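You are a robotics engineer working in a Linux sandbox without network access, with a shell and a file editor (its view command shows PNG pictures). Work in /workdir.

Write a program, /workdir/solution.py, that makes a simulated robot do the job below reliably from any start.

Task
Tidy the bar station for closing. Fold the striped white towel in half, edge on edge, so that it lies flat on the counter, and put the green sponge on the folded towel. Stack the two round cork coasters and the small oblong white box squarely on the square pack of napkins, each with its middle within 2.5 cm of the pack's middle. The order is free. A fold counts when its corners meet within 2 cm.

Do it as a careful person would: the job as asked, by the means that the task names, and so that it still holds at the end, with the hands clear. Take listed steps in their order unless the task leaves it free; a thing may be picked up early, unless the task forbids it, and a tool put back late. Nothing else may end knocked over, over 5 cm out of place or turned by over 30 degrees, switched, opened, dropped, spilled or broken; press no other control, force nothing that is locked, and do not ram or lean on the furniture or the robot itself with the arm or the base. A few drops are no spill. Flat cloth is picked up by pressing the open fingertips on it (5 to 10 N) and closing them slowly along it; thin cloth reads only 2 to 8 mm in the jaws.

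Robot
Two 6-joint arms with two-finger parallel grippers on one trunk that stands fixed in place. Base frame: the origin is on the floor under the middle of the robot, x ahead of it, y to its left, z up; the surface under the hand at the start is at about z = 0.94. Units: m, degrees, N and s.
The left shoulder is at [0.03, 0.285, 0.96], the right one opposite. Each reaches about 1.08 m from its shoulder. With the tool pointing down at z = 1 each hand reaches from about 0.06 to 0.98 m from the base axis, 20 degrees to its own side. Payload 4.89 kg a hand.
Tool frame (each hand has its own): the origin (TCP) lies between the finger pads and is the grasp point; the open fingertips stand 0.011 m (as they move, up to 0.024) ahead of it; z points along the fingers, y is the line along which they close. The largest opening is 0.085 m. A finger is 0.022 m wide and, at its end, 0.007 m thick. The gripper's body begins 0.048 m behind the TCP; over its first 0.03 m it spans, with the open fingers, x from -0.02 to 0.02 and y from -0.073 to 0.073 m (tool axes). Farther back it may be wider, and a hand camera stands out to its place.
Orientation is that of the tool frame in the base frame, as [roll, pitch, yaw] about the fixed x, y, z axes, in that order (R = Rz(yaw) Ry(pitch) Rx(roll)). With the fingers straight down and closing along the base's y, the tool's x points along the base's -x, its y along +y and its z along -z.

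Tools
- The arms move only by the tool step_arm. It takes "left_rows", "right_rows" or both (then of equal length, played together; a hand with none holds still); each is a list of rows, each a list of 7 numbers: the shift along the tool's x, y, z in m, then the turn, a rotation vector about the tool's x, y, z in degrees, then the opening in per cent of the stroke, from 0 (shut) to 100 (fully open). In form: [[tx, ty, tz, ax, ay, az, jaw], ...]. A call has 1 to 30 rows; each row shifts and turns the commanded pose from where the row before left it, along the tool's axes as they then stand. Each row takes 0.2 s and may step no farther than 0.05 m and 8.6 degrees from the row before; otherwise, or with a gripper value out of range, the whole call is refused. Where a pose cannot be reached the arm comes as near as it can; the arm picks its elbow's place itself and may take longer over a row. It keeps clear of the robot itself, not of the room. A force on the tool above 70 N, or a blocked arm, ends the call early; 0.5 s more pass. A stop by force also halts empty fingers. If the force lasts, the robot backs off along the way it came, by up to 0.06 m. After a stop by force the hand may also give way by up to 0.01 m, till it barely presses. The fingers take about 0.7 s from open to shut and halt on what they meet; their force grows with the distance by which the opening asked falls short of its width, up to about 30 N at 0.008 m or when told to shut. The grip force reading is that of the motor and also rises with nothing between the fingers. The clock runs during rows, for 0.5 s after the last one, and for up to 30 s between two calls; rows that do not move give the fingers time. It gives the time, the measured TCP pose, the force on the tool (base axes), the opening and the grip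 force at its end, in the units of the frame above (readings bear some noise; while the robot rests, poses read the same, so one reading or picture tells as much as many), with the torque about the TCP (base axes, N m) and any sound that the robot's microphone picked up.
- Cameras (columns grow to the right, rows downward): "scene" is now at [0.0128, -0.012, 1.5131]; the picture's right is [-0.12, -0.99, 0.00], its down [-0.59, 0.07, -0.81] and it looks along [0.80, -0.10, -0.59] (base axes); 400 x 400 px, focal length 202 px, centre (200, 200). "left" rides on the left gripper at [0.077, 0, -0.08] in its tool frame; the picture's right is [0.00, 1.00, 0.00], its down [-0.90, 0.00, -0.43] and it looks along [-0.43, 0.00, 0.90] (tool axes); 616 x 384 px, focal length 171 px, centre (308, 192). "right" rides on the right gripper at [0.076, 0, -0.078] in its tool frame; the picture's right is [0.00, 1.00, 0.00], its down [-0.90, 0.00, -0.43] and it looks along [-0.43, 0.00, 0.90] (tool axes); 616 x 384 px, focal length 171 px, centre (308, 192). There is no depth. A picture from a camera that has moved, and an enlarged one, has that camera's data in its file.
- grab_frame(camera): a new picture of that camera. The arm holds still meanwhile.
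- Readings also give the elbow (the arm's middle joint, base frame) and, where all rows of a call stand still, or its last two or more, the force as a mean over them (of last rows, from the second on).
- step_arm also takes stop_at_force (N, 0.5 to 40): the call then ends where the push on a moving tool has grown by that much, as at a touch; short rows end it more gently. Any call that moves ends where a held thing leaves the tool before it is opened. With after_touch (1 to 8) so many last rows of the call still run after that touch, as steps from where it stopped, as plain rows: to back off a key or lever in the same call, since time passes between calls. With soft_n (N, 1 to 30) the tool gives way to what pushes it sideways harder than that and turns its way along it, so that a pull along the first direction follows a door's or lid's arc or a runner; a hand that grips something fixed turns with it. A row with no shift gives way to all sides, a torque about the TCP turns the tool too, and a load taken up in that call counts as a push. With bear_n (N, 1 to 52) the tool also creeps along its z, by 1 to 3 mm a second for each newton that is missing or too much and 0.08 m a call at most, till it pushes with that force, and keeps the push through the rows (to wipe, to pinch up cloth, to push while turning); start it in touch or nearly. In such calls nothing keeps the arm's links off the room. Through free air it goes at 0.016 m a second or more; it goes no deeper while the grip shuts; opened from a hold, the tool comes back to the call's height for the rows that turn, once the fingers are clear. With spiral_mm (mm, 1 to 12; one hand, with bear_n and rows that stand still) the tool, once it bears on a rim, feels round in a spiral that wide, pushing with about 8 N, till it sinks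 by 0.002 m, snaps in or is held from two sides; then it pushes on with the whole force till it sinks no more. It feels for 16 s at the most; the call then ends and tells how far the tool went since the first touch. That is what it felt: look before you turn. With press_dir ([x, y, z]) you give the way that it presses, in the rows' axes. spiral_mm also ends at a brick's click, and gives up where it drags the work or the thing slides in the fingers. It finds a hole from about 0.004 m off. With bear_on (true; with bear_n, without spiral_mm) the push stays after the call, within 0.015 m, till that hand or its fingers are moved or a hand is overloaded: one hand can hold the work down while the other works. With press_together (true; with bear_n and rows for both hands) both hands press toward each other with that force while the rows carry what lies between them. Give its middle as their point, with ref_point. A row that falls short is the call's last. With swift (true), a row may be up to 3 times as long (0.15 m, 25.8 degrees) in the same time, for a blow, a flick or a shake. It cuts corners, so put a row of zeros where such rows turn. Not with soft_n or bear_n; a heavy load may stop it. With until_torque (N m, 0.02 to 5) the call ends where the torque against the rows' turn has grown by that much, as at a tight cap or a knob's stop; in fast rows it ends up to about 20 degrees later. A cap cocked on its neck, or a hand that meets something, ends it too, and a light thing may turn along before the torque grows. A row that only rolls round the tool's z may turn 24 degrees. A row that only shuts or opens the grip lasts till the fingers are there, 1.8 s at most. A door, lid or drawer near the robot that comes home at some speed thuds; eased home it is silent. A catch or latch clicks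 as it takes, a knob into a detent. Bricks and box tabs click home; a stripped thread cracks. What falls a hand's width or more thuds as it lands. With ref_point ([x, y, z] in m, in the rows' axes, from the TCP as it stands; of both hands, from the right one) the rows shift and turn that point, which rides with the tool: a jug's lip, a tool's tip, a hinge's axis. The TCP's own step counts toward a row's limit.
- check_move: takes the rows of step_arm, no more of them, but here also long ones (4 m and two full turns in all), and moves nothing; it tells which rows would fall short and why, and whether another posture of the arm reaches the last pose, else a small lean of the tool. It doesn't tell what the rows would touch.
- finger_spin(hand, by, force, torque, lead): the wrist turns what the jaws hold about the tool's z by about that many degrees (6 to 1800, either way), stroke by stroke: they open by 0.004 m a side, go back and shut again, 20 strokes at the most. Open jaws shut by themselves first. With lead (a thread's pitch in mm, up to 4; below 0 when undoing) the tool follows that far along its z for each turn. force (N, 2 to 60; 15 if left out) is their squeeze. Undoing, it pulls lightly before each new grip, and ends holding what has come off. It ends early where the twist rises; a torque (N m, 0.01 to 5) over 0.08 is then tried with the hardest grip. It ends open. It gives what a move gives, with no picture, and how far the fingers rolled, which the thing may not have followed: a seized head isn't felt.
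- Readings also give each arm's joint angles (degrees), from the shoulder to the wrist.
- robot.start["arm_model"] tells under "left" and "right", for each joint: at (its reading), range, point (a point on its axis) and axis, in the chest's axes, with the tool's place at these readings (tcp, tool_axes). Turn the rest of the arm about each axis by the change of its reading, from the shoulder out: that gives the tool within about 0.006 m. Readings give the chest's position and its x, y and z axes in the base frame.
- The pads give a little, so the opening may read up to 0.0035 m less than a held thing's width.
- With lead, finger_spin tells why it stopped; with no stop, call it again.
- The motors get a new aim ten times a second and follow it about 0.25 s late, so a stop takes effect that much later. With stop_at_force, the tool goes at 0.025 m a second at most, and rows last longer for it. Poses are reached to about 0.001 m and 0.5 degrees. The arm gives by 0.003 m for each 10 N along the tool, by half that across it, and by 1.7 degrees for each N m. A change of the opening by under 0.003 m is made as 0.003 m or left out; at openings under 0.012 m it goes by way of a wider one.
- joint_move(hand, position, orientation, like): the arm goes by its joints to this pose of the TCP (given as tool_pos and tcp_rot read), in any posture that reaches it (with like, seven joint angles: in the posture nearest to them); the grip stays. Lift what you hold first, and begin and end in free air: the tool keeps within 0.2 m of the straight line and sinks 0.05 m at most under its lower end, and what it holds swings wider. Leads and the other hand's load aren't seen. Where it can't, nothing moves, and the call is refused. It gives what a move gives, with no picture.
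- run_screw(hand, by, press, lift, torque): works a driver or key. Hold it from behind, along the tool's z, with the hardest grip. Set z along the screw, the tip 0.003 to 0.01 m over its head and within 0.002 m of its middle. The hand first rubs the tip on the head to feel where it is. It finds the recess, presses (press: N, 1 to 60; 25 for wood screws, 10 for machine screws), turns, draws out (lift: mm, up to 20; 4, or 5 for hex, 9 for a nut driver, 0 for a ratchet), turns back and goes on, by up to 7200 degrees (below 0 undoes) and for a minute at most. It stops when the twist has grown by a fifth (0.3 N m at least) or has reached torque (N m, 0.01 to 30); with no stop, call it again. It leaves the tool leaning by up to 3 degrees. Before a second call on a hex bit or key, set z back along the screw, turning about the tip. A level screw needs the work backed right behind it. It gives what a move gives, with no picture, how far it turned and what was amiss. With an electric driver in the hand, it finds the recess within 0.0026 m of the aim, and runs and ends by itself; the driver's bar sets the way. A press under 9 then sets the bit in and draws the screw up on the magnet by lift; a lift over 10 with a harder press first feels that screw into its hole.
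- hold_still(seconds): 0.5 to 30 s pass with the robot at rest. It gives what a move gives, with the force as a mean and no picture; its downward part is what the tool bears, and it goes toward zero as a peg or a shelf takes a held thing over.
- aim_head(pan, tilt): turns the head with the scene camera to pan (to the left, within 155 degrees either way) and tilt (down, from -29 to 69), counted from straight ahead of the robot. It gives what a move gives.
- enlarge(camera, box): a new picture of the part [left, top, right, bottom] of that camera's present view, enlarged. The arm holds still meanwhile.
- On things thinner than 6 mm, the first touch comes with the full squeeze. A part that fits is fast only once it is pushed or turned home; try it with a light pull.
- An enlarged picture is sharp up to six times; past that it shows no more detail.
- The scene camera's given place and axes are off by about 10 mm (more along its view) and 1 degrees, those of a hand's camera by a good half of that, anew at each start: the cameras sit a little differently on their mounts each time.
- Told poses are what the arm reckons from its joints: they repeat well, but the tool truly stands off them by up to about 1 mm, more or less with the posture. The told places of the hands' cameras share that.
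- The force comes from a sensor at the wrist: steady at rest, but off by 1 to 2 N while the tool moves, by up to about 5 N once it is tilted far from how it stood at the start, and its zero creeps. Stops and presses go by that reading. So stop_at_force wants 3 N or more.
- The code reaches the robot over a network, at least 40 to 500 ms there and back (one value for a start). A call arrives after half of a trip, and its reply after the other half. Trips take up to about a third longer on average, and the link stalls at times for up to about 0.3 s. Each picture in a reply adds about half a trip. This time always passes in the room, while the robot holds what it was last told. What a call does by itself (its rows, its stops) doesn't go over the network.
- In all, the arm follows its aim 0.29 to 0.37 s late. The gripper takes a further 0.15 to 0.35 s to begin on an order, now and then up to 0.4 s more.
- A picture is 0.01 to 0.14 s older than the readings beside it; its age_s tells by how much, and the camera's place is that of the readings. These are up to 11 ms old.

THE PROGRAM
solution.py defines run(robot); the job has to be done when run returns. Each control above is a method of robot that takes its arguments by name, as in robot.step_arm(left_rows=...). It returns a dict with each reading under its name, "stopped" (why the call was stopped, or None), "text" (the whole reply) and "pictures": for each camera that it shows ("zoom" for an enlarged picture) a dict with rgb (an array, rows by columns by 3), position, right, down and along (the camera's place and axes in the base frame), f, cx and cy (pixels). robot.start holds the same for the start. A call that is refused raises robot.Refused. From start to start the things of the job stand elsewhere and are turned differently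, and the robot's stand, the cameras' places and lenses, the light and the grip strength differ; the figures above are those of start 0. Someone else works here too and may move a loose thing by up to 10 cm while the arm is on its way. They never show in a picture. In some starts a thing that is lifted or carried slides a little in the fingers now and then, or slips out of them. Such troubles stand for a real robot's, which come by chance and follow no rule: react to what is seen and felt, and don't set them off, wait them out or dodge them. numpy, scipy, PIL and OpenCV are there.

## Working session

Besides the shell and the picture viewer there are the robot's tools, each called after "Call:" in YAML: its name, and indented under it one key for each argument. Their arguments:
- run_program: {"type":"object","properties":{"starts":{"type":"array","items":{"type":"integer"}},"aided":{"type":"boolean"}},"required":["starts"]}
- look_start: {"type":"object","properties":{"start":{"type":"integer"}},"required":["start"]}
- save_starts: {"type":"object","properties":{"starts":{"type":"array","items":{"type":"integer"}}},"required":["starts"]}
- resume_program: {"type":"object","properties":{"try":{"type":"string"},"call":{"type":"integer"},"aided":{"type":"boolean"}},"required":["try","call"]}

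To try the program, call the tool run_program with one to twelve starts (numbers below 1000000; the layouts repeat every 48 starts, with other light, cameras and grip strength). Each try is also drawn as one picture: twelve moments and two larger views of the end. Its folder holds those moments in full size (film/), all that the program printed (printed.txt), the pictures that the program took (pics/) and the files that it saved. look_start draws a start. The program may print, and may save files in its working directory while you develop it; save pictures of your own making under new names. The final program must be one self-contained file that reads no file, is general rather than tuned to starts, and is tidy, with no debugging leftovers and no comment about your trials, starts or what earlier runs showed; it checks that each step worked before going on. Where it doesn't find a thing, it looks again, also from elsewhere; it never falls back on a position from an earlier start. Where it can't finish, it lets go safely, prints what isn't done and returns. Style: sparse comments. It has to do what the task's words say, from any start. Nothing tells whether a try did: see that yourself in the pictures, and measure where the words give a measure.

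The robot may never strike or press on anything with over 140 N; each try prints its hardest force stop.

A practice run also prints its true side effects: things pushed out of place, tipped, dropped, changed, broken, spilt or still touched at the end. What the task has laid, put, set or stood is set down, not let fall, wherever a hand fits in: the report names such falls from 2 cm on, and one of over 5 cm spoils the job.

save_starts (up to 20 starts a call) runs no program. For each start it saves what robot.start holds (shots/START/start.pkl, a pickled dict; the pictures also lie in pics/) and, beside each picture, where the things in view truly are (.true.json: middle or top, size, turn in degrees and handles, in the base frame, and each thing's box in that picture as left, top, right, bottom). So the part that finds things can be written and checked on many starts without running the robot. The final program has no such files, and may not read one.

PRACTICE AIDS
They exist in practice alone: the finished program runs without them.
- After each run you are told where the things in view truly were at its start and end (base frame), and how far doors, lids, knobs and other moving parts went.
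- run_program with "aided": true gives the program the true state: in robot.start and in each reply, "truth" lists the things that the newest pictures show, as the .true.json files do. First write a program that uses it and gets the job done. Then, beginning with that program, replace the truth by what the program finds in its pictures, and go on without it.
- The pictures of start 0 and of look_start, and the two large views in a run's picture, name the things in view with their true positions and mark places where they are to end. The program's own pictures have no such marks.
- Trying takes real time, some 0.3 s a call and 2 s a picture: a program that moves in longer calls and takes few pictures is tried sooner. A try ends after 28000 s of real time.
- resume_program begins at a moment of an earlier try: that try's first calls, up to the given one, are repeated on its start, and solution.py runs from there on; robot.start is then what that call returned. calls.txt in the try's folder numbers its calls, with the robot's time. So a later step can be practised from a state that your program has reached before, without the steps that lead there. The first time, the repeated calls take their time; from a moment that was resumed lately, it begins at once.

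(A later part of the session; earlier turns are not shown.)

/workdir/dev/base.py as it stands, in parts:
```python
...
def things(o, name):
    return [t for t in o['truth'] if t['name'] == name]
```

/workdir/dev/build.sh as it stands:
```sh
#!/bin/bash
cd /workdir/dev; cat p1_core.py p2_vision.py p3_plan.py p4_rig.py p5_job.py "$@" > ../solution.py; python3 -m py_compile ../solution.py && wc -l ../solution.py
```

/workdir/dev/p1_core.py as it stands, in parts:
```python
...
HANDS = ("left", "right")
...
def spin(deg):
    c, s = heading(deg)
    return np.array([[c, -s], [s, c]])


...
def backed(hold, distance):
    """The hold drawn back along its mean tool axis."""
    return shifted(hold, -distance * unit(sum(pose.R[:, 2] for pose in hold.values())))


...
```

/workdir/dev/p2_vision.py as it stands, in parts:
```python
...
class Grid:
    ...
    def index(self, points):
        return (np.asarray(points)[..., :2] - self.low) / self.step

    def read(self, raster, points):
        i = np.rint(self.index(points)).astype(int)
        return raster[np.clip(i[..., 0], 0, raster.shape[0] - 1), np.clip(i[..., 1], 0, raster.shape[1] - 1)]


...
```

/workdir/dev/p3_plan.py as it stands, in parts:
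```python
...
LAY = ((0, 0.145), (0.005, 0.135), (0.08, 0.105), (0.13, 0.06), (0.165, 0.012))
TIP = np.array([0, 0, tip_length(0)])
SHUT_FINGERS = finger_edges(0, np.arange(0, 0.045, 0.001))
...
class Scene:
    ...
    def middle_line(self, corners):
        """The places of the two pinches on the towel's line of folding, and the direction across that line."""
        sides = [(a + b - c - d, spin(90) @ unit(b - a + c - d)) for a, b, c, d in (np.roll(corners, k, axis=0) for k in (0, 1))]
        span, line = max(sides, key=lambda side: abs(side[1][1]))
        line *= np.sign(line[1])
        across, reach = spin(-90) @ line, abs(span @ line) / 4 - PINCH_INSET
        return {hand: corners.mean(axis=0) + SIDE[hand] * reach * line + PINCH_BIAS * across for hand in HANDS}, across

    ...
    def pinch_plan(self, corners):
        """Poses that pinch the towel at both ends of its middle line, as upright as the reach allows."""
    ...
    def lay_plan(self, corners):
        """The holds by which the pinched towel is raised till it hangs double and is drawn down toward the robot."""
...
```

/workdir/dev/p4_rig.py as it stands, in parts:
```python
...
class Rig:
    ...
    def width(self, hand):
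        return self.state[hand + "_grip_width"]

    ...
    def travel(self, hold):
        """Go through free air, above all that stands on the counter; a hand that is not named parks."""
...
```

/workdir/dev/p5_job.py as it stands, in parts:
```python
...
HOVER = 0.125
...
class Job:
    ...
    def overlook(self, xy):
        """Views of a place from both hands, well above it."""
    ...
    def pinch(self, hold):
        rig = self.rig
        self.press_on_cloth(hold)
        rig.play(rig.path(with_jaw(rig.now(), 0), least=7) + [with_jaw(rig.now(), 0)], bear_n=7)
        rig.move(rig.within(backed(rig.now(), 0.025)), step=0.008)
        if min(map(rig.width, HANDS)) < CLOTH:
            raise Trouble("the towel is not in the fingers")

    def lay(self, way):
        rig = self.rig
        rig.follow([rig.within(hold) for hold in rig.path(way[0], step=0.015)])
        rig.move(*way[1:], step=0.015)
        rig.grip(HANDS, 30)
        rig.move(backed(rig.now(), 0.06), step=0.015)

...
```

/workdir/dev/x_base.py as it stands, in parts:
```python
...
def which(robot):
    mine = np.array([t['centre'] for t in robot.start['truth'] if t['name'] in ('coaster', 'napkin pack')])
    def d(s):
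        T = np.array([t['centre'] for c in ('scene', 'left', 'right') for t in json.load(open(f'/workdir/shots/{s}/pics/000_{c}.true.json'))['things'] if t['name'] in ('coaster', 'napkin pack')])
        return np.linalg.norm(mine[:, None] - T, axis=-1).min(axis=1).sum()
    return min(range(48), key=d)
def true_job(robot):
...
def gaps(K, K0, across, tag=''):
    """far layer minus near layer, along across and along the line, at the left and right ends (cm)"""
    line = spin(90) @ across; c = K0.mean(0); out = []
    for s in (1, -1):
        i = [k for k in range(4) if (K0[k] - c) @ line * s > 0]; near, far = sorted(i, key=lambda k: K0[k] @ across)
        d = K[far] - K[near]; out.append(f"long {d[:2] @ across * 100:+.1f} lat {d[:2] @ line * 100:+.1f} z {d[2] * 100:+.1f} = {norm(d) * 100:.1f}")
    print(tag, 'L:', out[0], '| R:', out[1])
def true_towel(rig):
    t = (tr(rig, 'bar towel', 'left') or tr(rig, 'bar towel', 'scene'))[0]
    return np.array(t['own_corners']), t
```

View /workdir/m1.png

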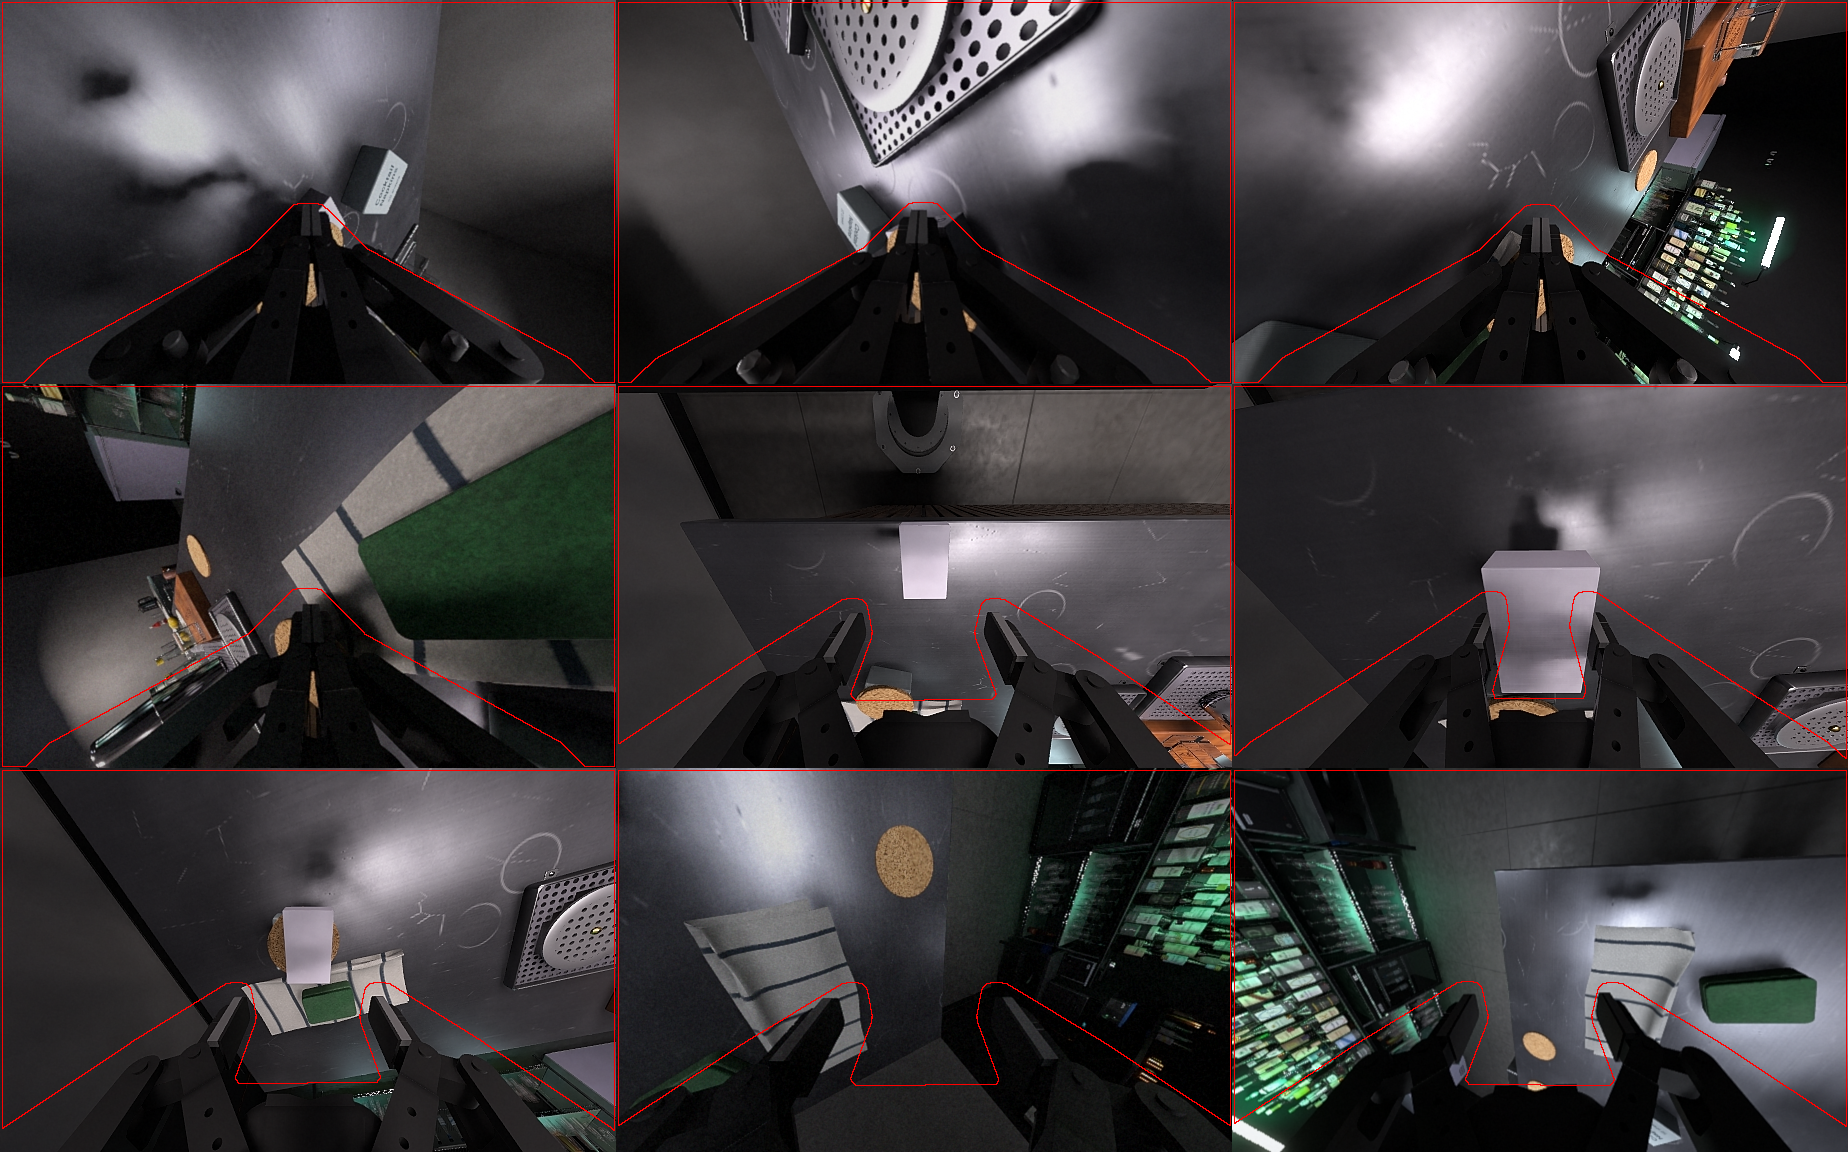

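```bash
cd /workdir/dev; python3 - <<'EOF'
s=open('p3_plan.py').read()
s=s.replace("        line *= np.sign(line[1])\n","        line = spin(PINCH_TWIST) @ line * np.sign(line[1])\n").replace("TIP = np.array","PINCH_TWIST = 0\nTIP = np.array")
open('p3_plan.py','w').write(s)
EOF
cat > x5.py <<'EOF'
def run(robot):
    global PINCH_TWIST, PINCH_BIAS
    s = which(robot)
    PINCH_TWIST, PINCH_BIAS = dict(zip((1,2,3,4,5,6,7,8,9,11,12,13), itertools.product((0, 0.7, 1.4, 2.1), (-0.003, 0.0005, 0.004))))[s]
    job = true_job(robot); rig = job.rig; K0 = job.corners
    hold = job.scene.pinch_plan(K0); way = job.scene.lay_plan(K0); across = job.scene.middle_line(K0)[1]
    rig.travel(backed(hold, HOVER)); job.pinch(hold)
    follow = rig.follow; n = [0]
    def f(*a, **k):
        follow(*a, **k); n[0] += 1
        if n[0] == 1: gaps(true_towel(rig)[0], K0, across, f'{PINCH_TWIST} {PINCH_BIAS} hang w {[rig.width(h) for h in HANDS]}')
    rig.follow = f
    job.lay(way); job.overlook(job.things['towel'].xy)
    K, t = true_towel(rig); gaps(K, K0, across, f"END top {t['top_z']}")
EOF
./build.sh x_base.py x5.py
```

```text
1388 ../solution.py
```

Call:
run_program:
  starts: [1,2,3,4,5,6,7,8,9,11,12,13]
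  aided: true

```text
start 1: the program ran to its end; ended at 34 s after 16 calls; force stops 0; side effects: none; picture: runs/022_start1/film.png
truly, at the start (base frame, m): bar towel middle [0.594, 0.232, 0.941], its own corners [[0.739, 0.074, 0.941], [0.742, 0.375, 0.941], [0.458, 0.383, 0.941], [0.456, 0.082, 0.943]], 100% lying open; mixing counter top [0.81, -0.6, 0.94], turned 90.0 degrees; coaster middle [0.489, -0.07, 0.943], turned 16.0 degrees; napkin pack middle [0.867, -0.147, 0.96], turned 131.0 degrees; coaster middle [0.568, -0.216, 0.943], turned -56.0 degrees; cocktail pick box middle [0.833, 0.128, 0.955], turned 90.0 degrees; sponge middle [0.952, 0.298, 0.956]; rinser plate middle [0.745, -0.288, 0.963], slid to -0.0 (shut 0.0, open 0.006)
truly, at the end (base frame, m): bar towel middle [0.56, 0.232, 0.942], its own corners [[0.629, 0.074, 0.942], [0.636, 0.375, 0.943], [0.631, 0.379, 0.941], [0.619, 0.078, 0.941]], 52% lying open; coaster middle [0.489, -0.07, 0.943], turned 16.0 degrees; napkin pack middle [0.867, -0.147, 0.96], turned 131.0 degrees; coaster middle [0.568, -0.216, 0.943], turned -56.0 degrees; cocktail pick box middle [0.833, 0.128, 0.955], turned 90.0 degrees; sponge middle [0.952, 0.298, 0.956]
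truly, parts that move: rinser plate slides from 0 (shut) to 6 (open) mm: -0 at the start, -0 to -0 on the way, -0 at the end
0 -0.003 hang w [0.002, 0.002] L: long +1.3 lat -0.5 z +0.2 = 1.4 | R: long +1.2 lat -0.6 z -0.5 = 1.4
END top 0.954 L: long +0.5 lat -0.4 z +0.2 = 0.7 | R: long +1.0 lat -0.4 z +0.1 = 1.1

start 2: the program ran to its end; ended at 32 s after 16 calls; force stops 0; side effects: none; picture: runs/022_start2/film.png
truly, at the start (base frame, m): bar towel middle [0.544, 0.232, 0.941], its own corners [[0.689, 0.074, 0.941], [0.692, 0.375, 0.941], [0.408, 0.383, 0.941], [0.406, 0.082, 0.943]], 100% lying open; coaster middle [0.462, 0.007, 0.943], turned 69.0 degrees; napkin pack middle [0.92, 0.036, 0.96], turned 97.0 degrees; coaster middle [0.531, -0.155, 0.943], turned 85.0 degrees; cocktail pick box middle [0.807, 0.155, 0.955], turned 90.0 degrees; sponge middle [0.949, 0.305, 0.956]
truly, at the end (base frame, m): bar towel middle [0.508, 0.236, 0.942], its own corners [[0.58, 0.08, 0.943], [0.578, 0.382, 0.943], [0.574, 0.385, 0.941], [0.572, 0.084, 0.941]], 51% lying open; coaster middle [0.462, 0.007, 0.943], turned 69.0 degrees; napkin pack middle [0.92, 0.036, 0.96], turned 97.0 degrees; coaster middle [0.531, -0.155, 0.943], turned 85.0 degrees; cocktail pick box middle [0.807, 0.155, 0.955], turned 90.0 degrees; sponge middle [0.949, 0.305, 0.956]
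truly, parts that move: rinser plate slides from 0 (shut) to 6 (open) mm: -0 at the start, -0 to -0 on the way, -0 at the end
0 0.0005 hang w [0.002, 0.002] L: long +0.2 lat -0.2 z +0.0 = 0.3 | R: long +1.2 lat -0.6 z -0.3 = 1.4
END top 0.963 L: long +0.4 lat -0.3 z +0.2 = 0.5 | R: long +0.8 lat -0.4 z +0.2 = 0.9

start 3: the program ran to its end; ended at 46 s after 16 calls; force stops 0; side effects: none; picture: runs/022_start3/film.png
truly, at the start (base frame, m): bar towel middle [0.544, 0.132, 0.941], its own corners [[0.69, -0.026, 0.941], [0.692, 0.275, 0.941], [0.408, 0.283, 0.941], [0.406, -0.018, 0.943]], 100% lying open; coaster middle [0.594, -0.196, 0.943], turned -92.0 degrees; napkin pack middle [0.731, -0.099, 0.96], turned 138.0 degrees; coaster middle [0.542, -0.389, 0.943], turned 117.0 degrees; cocktail pick box middle [1.012, -0.031, 0.955], turned 90.0 degrees; sponge middle [0.78, 0.108, 0.956]; rinser plate middle [0.695, -0.388, 0.963], slid to -0.0 (shut 0.0, open 0.006); ice block middle [0.64, -0.608, 1.01], turned 85.0 degrees
truly, at the end (base frame, m): bar towel middle [0.518, 0.131, 0.942], its own corners [[0.585, -0.022, 0.943], [0.582, 0.28, 0.942], [0.601, 0.272, 0.941], [0.576, -0.028, 0.941]], 54% lying open; coaster middle [0.594, -0.196, 0.943], turned -92.0 degrees; napkin pack middle [0.731, -0.099, 0.96], turned 138.0 degrees; coaster middle [0.542, -0.389, 0.943], turned 117.0 degrees; cocktail pick box middle [1.012, -0.031, 0.955], turned 90.0 degrees; sponge middle [0.78, 0.108, 0.956]
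truly, parts that move: rinser plate slides from 0 (shut) to 6 (open) mm: -0 at the start, -0 to -0 on the way, -0 at the end
0 0.004 hang w [0.0017, 0.002] L: long +0.9 lat +0.6 z +2.3 = 2.5 | R: long +2.3 lat +0.2 z -0.5 = 2.4
END top 0.953 L: long -1.9 lat +0.7 z +0.1 = 2.1 | R: long +0.9 lat +0.6 z +0.2 = 1.1

start 4: the program ran to its end; ended at 52 s after 16 calls; force stops 0; side effects: none; picture: runs/022_start4/film.png
truly, at the start (base frame, m): bar towel middle [0.544, 0.181, 0.941], its own corners [[0.69, 0.023, 0.941], [0.692, 0.325, 0.941], [0.408, 0.333, 0.941], [0.406, 0.032, 0.943]], 100% lying open; coaster middle [0.576, -0.159, 0.943], turned 167.0 degrees; napkin pack middle [0.906, -0.043, 0.96], turned 166.0 degrees; coaster middle [0.527, -0.321, 0.943], turned -154.0 degrees; cocktail pick box middle [0.782, 0.014, 0.955], turned 90.0 degrees; sponge middle [0.89, 0.263, 0.956]; rinser plate middle [0.695, -0.338, 0.963], slid to -0.0 (shut 0.0, open 0.006); ice block middle [0.64, -0.558, 1.01], turned 85.0 degrees; small shaker tin middle [0.775, -0.575, 1.183], turned 90.0 degrees
truly, at the end (base frame, m): bar towel middle [0.511, 0.182, 0.942], its own corners [[0.581, 0.024, 0.943], [0.585, 0.326, 0.943], [0.581, 0.33, 0.941], [0.574, 0.029, 0.941]], 52% lying open; coaster middle [0.576, -0.159, 0.943], turned 167.0 degrees; napkin pack middle [0.906, -0.043, 0.96], turned 166.0 degrees; coaster middle [0.527, -0.321, 0.943], turned -154.0 degrees; cocktail pick box middle [0.782, 0.014, 0.955], turned 90.0 degrees; sponge middle [0.89, 0.263, 0.956]
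truly, parts that move: rinser plate slides from 0 (shut) to 6 (open) mm: -0 at the start, -0 to -0 on the way, -0 at the end
0.7 -0.003 hang w [0.0022, 0.0022] L: long +0.9 lat -0.4 z +0.4 = 1.1 | R: long +0.9 lat -0.6 z -0.2 = 1.1
END top 0.951 L: long +0.4 lat -0.4 z +0.2 = 0.6 | R: long +0.7 lat -0.5 z +0.2 = 0.9

start 5: the program ran to its end; ended at 47 s after 16 calls; force stops 0; side effects: none; picture: runs/022_start5/film.png
truly, at the start (base frame, m): bar towel middle [0.544, 0.231, 0.941], its own corners [[0.69, 0.073, 0.941], [0.692, 0.375, 0.941], [0.408, 0.383, 0.941], [0.406, 0.082, 0.943]], 100% lying open; mixing counter top [0.76, -0.6, 0.94], turned 90.0 degrees; coaster middle [0.442, -0.037, 0.943], turned 159.0 degrees; napkin pack middle [0.738, -0.127, 0.96], turned -166.0 degrees; coaster middle [0.542, -0.199, 0.943], turned 67.0 degrees; cocktail pick box middle [1.021, -0.06, 0.955], turned 90.0 degrees; sponge middle [0.99, 0.157, 0.956]; rinser plate middle [0.695, -0.288, 0.963], slid to -0.0 (shut 0.0, open 0.006); ice block middle [0.64, -0.508, 1.01], turned 85.0 degrees; small shaker tin middle [0.775, -0.525, 1.183], turned 90.0 degrees
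truly, at the end (base frame, m): bar towel middle [0.513, 0.231, 0.942], its own corners [[0.585, 0.074, 0.942], [0.588, 0.376, 0.943], [0.579, 0.381, 0.941], [0.576, 0.08, 0.941]], 52% lying open; coaster middle [0.442, -0.037, 0.943], turned 159.0 degrees; napkin pack middle [0.738, -0.127, 0.96], turned -166.0 degrees; coaster middle [0.542, -0.199, 0.943], turned 67.0 degrees; cocktail pick box middle [1.021, -0.06, 0.955], turned 90.0 degrees; sponge middle [0.99, 0.157, 0.956]
truly, parts that move: rinser plate slides from 0 (shut) to 6 (open) mm: -0 at the start, -0 to -0 on the way, -0 at the end
0.7 0.0005 hang w [0.0019, 0.0019] L: long +0.3 lat -0.5 z +0.1 = 0.6 | R: long +1.5 lat -0.8 z -0.5 = 1.8
END top 0.955 L: long +0.9 lat -0.5 z +0.2 = 1.0 | R: long +0.9 lat -0.6 z +0.1 = 1.1

start 6: the program ran to its end; ended at 36 s after 16 calls; force stops 0; side effects: none; picture: runs/022_start6/film.png
truly, at the start (base frame, m): bar towel middle [0.594, 0.231, 0.941], its own corners [[0.74, 0.073, 0.941], [0.742, 0.375, 0.941], [0.458, 0.383, 0.941], [0.456, 0.082, 0.943]], 100% lying open; coaster middle [0.506, -0.147, 0.943], turned 108.0 degrees; napkin pack middle [0.864, 0.106, 0.96], turned -106.0 degrees; coaster middle [0.598, -0.309, 0.943], turned 142.0 degrees; cocktail pick box middle [0.975, 0.006, 0.955], turned 90.0 degrees; sponge middle [0.933, 0.3, 0.956]; rinser plate middle [0.745, -0.288, 0.963], slid to -0.0 (shut 0.0, open 0.006); ice block middle [0.69, -0.508, 1.01], turned 85.0 degrees; cutting board middle [0.629, -0.584, 0.96], turned 92.0 degrees; small shaker tin middle [0.825, -0.525, 1.183], turned 90.0 degrees
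truly, at the end (base frame, m): bar towel middle [0.566, 0.232, 0.943], its own corners [[0.627, 0.075, 0.945], [0.63, 0.377, 0.949], [0.612, 0.379, 0.941], [0.602, 0.082, 0.942]], 49% lying open; coaster middle [0.506, -0.147, 0.943], turned 108.0 degrees; napkin pack middle [0.864, 0.106, 0.96], turned -106.0 degrees; coaster middle [0.598, -0.309, 0.943], turned 142.0 degrees; cocktail pick box middle [0.975, 0.006, 0.955], turned 90.0 degrees; sponge middle [0.933, 0.3, 0.956]
truly, parts that move: rinser plate slides from 0 (shut) to 6 (open) mm: -0 at the start, -0 to -0 on the way, -0 at the end
0.7 0.004 hang w [0.0024, 0.0024] L: long +0.1 lat -0.3 z +2.0 = 2.0 | R: long +1.9 lat -0.6 z +1.3 = 2.4
END top 0.952 L: long +1.8 lat -0.2 z +0.8 = 2.0 | R: long +2.5 lat -0.7 z +0.3 = 2.6

start 7: the program ran to its end; ended at 38 s after 16 calls; force stops 0; side effects: none; picture: runs/022_start7/film.png
truly, at the start (base frame, m): bar towel middle [0.544, 0.181, 0.941], its own corners [[0.69, 0.023, 0.941], [0.692, 0.325, 0.941], [0.408, 0.333, 0.941], [0.406, 0.032, 0.943]], 100% lying open; coaster middle [0.451, -0.095, 0.943], turned -73.0 degrees; napkin pack middle [0.605, -0.051, 0.96], turned 14.0 degrees; coaster middle [0.493, -0.275, 0.943], turned 129.0 degrees; cocktail pick box middle [0.921, -0.164, 0.955], turned 90.0 degrees; sponge middle [1.0, 0.097, 0.956]; rinser plate middle [0.695, -0.338, 0.963], slid to -0.0 (shut 0.0, open 0.006); ice block middle [0.64, -0.558, 1.01], turned 85.0 degrees; small shaker tin middle [0.775, -0.575, 1.183], turned 90.0 degrees
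truly, at the end (base frame, m): bar towel middle [0.512, 0.182, 0.942], its own corners [[0.582, 0.021, 0.942], [0.592, 0.323, 0.941], [0.57, 0.337, 0.941], [0.578, 0.035, 0.941]], 54% lying open; coaster middle [0.451, -0.095, 0.943], turned -73.0 degrees; napkin pack middle [0.605, -0.051, 0.96], turned 14.0 degrees; coaster middle [0.493, -0.275, 0.943], turned 129.0 degrees; cocktail pick box middle [0.921, -0.164, 0.955], turned 90.0 degrees; sponge middle [1.0, 0.097, 0.956]
truly, parts that move: rinser plate slides from 0 (shut) to 6 (open) mm: -0 at the start, -0 to -0 on the way, -0 at the end
1.4 -0.003 hang w [0.0021, 0.0024] L: long +0.7 lat -1.3 z -1.4 = 2.0 | R: long +2.2 lat -1.5 z -0.2 = 2.7
END top 0.953 L: long +2.2 lat -1.4 z +0.0 = 2.6 | R: long +0.4 lat -1.4 z +0.1 = 1.5

start 8: the program ran to its end; ended at 42 s after 16 calls; force stops 0; side effects: none; picture: runs/022_start8/film.png
truly, at the start (base frame, m): bar towel middle [0.544, 0.231, 0.941], its own corners [[0.69, 0.073, 0.941], [0.692, 0.375, 0.941], [0.408, 0.383, 0.941], [0.406, 0.082, 0.943]], 100% lying open; mixing counter top [0.76, -0.6, 0.94], turned 90.0 degrees; coaster middle [0.451, -0.182, 0.943], turned 4.0 degrees; napkin pack middle [0.513, -0.023, 0.96], turned 25.0 degrees; coaster middle [0.505, -0.319, 0.943], turned -36.0 degrees; cocktail pick box middle [0.937, 0.033, 0.955], turned 90.0 degrees; sponge middle [0.865, 0.231, 0.956]; rinser plate middle [0.695, -0.288, 0.963], slid to -0.0 (shut 0.0, open 0.006); ice block middle [0.64, -0.508, 1.01], turned 85.0 degrees; small shaker tin middle [0.775, -0.525, 1.183], turned 90.0 degrees; shaker tin middle [0.775, -0.525, 1.05], turned 90.0 degrees
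truly, at the end (base frame, m): bar towel middle [0.514, 0.23, 0.942], its own corners [[0.588, 0.074, 0.942], [0.586, 0.376, 0.943], [0.579, 0.381, 0.941], [0.579, 0.079, 0.941]], 53% lying open; coaster middle [0.451, -0.182, 0.943], turned 4.0 degrees; napkin pack middle [0.513, -0.023, 0.96], turned 25.0 degrees; coaster middle [0.505, -0.319, 0.943], turned -36.0 degrees; cocktail pick box middle [0.937, 0.033, 0.955], turned 90.0 degrees; sponge middle [0.865, 0.231, 0.956]
truly, parts that move: rinser plate slides from 0 (shut) to 6 (open) mm: -0 at the start, -0 to -0 on the way, -0 at the end
1.4 0.0005 hang w [0.0019, 0.0019] L: long +1.9 lat -0.3 z +0.1 = 1.9 | R: long +1.2 lat -0.5 z -0.3 = 1.3
END top 0.954 L: long +0.7 lat -0.5 z +0.2 = 0.9 | R: long +0.9 lat -0.5 z +0.1 = 1.0

start 9: the program ran to its end; ended at 39 s after 16 calls; force stops 0; side effects: none; picture: runs/022_start9/film.png
truly, at the start (base frame, m): bar towel middle [0.544, 0.231, 0.941], its own corners [[0.69, 0.073, 0.941], [0.692, 0.375, 0.941], [0.408, 0.383, 0.941], [0.406, 0.082, 0.943]], 100% lying open; coaster middle [0.462, -0.138, 0.943], turned -49.0 degrees; napkin pack middle [0.655, -0.015, 0.96], turned 163.0 degrees; coaster middle [0.437, -0.311, 0.943], turned 161.0 degrees; cocktail pick box middle [1.014, 0.13, 0.955], turned 90.0 degrees; sponge middle [0.878, 0.259, 0.956]; rinser plate middle [0.695, -0.288, 0.963], slid to -0.0 (shut 0.0, open 0.006); ice block middle [0.64, -0.508, 1.01], turned 85.0 degrees; small shaker tin middle [0.775, -0.525, 1.183], turned 90.0 degrees; shaker tin middle [0.775, -0.525, 1.05], turned 90.0 degrees; cutting board middle [0.579, -0.584, 0.96], turned 92.0 degrees
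truly, at the end (base frame, m): bar towel middle [0.514, 0.233, 0.942], its own corners [[0.579, 0.073, 0.941], [0.582, 0.375, 0.943], [0.575, 0.391, 0.941], [0.594, 0.09, 0.941]], 54% lying open; coaster middle [0.462, -0.138, 0.943], turned -49.0 degrees; napkin pack middle [0.655, -0.015, 0.96], turned 163.0 degrees; coaster middle [0.437, -0.311, 0.943], turned 161.0 degrees; cocktail pick box middle [1.014, 0.13, 0.955], turned 90.0 degrees; sponge middle [0.878, 0.259, 0.956]
truly, parts that move: rinser plate slides from 0 (shut) to 6 (open) mm: -0 at the start, -0 to -0 on the way, -0 at the end
1.4 0.004 hang w [0.0016, 0.0019] L: long +1.0 lat -1.7 z -0.5 = 2.0 | R: long +0.5 lat -1.7 z +1.8 = 2.5
END top 0.96 L: long +0.7 lat -1.6 z +0.2 = 1.8 | R: long -1.5 lat -1.7 z +0.0 = 2.3

start 11: the program ran to its end; ended at 43 s after 16 calls; force stops 0; side effects: none; picture: runs/022_start11/film.png
truly, at the start (base frame, m): bar towel middle [0.594, 0.231, 0.941], its own corners [[0.74, 0.073, 0.941], [0.742, 0.375, 0.941], [0.458, 0.383, 0.941], [0.456, 0.082, 0.943]], 100% lying open; mixing counter top [0.81, -0.6, 0.94], turned 90.0 degrees; coaster middle [0.571, -0.101, 0.943], turned -53.0 degrees; napkin pack middle [0.706, -0.007, 0.96], turned -169.0 degrees; coaster middle [0.53, -0.259, 0.943], turned 136.0 degrees; cocktail pick box middle [1.053, 0.183, 0.955], turned 90.0 degrees; sponge middle [0.857, 0.233, 0.956]; rinser plate middle [0.745, -0.288, 0.963], slid to -0.0 (shut 0.0, open 0.006); ice block middle [0.69, -0.508, 1.01], turned 85.0 degrees
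truly, at the end (base frame, m): bar towel middle [0.558, 0.233, 0.942], its own corners [[0.635, 0.077, 0.942], [0.629, 0.378, 0.942], [0.614, 0.387, 0.941], [0.628, 0.086, 0.941]], 53% lying open; coaster middle [0.571, -0.101, 0.943], turned -53.0 degrees; napkin pack middle [0.706, -0.007, 0.96], turned -169.0 degrees; coaster middle [0.53, -0.259, 0.943], turned 136.0 degrees; cocktail pick box middle [1.053, 0.183, 0.955], turned 90.0 degrees; sponge middle [0.857, 0.233, 0.956]
truly, parts that move: rinser plate slides from 0 (shut) to 6 (open) mm: -0 at the start, -0 to -0 on the way, -0 at the end
2.1 -0.003 hang w [0.0024, 0.002] L: long +1.1 lat -0.9 z -0.9 = 1.7 | R: long +1.1 lat -1.1 z -0.2 = 1.6
END top 0.95 L: long +1.5 lat -0.9 z +0.1 = 1.8 | R: long +0.7 lat -0.9 z +0.1 = 1.1

start 12: the program ran to its end; ended at 42 s after 16 calls; force stops 0; side effects: none; picture: runs/022_start12/film.png
truly, at the start (base frame, m): bar towel middle [0.544, 0.281, 0.941], its own corners [[0.69, 0.123, 0.941], [0.692, 0.425, 0.941], [0.408, 0.433, 0.941], [0.406, 0.132, 0.943]], 100% lying open; coaster middle [0.553, -0.047, 0.943], turned 4.0 degrees; napkin pack middle [0.825, -0.102, 0.96], turned 29.0 degrees; coaster middle [0.456, -0.201, 0.943], turned 144.0 degrees; cocktail pick box middle [0.833, 0.063, 0.955], turned 90.0 degrees; sponge middle [0.993, 0.404, 0.956]; rinser plate middle [0.695, -0.238, 0.963], slid to -0.0 (shut 0.0, open 0.006); ice block middle [0.64, -0.458, 1.01], turned 85.0 degrees
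truly, at the end (base frame, m): bar towel middle [0.512, 0.282, 0.942], its own corners [[0.586, 0.125, 0.942], [0.582, 0.427, 0.943], [0.575, 0.435, 0.941], [0.582, 0.133, 0.941]], 53% lying open; coaster middle [0.553, -0.047, 0.943], turned 4.0 degrees; napkin pack middle [0.825, -0.102, 0.96], turned 29.0 degrees; coaster middle [0.456, -0.201, 0.943], turned 144.0 degrees; cocktail pick box middle [0.833, 0.063, 0.955], turned 90.0 degrees; sponge middle [0.993, 0.404, 0.956]
truly, parts that move: rinser plate slides from 0 (shut) to 6 (open) mm: -0 at the start, -0 to -0 on the way, -0 at the end
2.1 0.0005 hang w [0.002, 0.002] L: long +1.7 lat -0.9 z -0.2 = 1.9 | R: long +1.1 lat -1.0 z -0.1 = 1.5
END top 0.957 L: long +0.7 lat -0.8 z +0.2 = 1.1 | R: long +0.4 lat -0.8 z +0.1 = 0.9

start 13: the program ran to its end; ended at 44 s after 16 calls; force stops 0; side effects: none; picture: runs/022_start13/film.png
truly, at the start (base frame, m): bar towel middle [0.594, 0.281, 0.941], its own corners [[0.74, 0.123, 0.941], [0.742, 0.425, 0.941], [0.458, 0.433, 0.941], [0.456, 0.132, 0.943]], 100% lying open; mixing counter top [0.81, -0.55, 0.94], turned 90.0 degrees; coaster middle [0.636, -0.051, 0.943], turned 82.0 degrees; napkin pack middle [0.914, -0.029, 0.96], turned -19.0 degrees; coaster middle [0.553, -0.256, 0.943], turned 136.0 degrees; cocktail pick box middle [0.838, 0.093, 0.955], turned 90.0 degrees; sponge middle [0.898, 0.292, 0.956]; rinser plate middle [0.745, -0.238, 0.963], slid to -0.0 (shut 0.0, open 0.006); ice block middle [0.69, -0.458, 1.01], turned 85.0 degrees; small shaker tin middle [0.825, -0.475, 1.183], turned 90.0 degrees
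truly, at the end (base frame, m): bar towel middle [0.568, 0.281, 0.942], its own corners [[0.63, 0.12, 0.941], [0.64, 0.421, 0.943], [0.634, 0.436, 0.941], [0.642, 0.134, 0.941]], 55% lying open; coaster middle [0.636, -0.051, 0.943], turned 82.0 degrees; napkin pack middle [0.914, -0.029, 0.96], turned -19.0 degrees; coaster middle [0.553, -0.256, 0.943], turned 136.0 degrees; cocktail pick box middle [0.838, 0.093, 0.955], turned 90.0 degrees; sponge middle [0.898, 0.292, 0.956]
truly, parts that move: rinser plate slides from 0 (shut) to 6 (open) mm: -0 at the start, -0 to -0 on the way, -0 at the end
2.1 0.004 hang w [0.002, 0.002] L: long +0.9 lat -1.3 z +0.1 = 1.6 | R: long +1.7 lat -1.6 z +1.6 = 2.8
END top 0.951 L: long +0.6 lat -1.5 z +0.2 = 1.6 | R: long -1.2 lat -1.4 z +0.0 = 1.8
```

```bash
cd /workdir/dev; python3 - <<'EOF'
s=open('x5.py').read()
s=s.replace("global PINCH_TWIST, PINCH_BIAS","global PINCH_TWIST, PINCH_BIAS, PINCH_JAW")
a=s.index("    PINCH_TWIST, PINCH_BIAS = dict"); b=s.index("    job = true_job")
s=s[:a]+"""    PINCH_TWIST = 0.7
    PINCH_JAW, PINCH_BIAS = dict(zip((1,2,3,4,5,6,7,8,9,11,12,13), [(j, b / 1000 - 0.0005) for j, b in [*itertools.product((24, 42), (-7.5, -4.5, 4.5, 7.5)), *itertools.product((19, 47), (-6, 6))]]))[s]
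"""+s[b:]
s=s.replace("{PINCH_TWIST} {PINCH_BIAS} hang","jaw {PINCH_JAW} {PINCH_TWIST} {PINCH_BIAS:.4f} hang")
open('x5.py','w').write(s)
EOF
./build.sh x_base.py x5.py
```

```text
1389 ../solution.py
```

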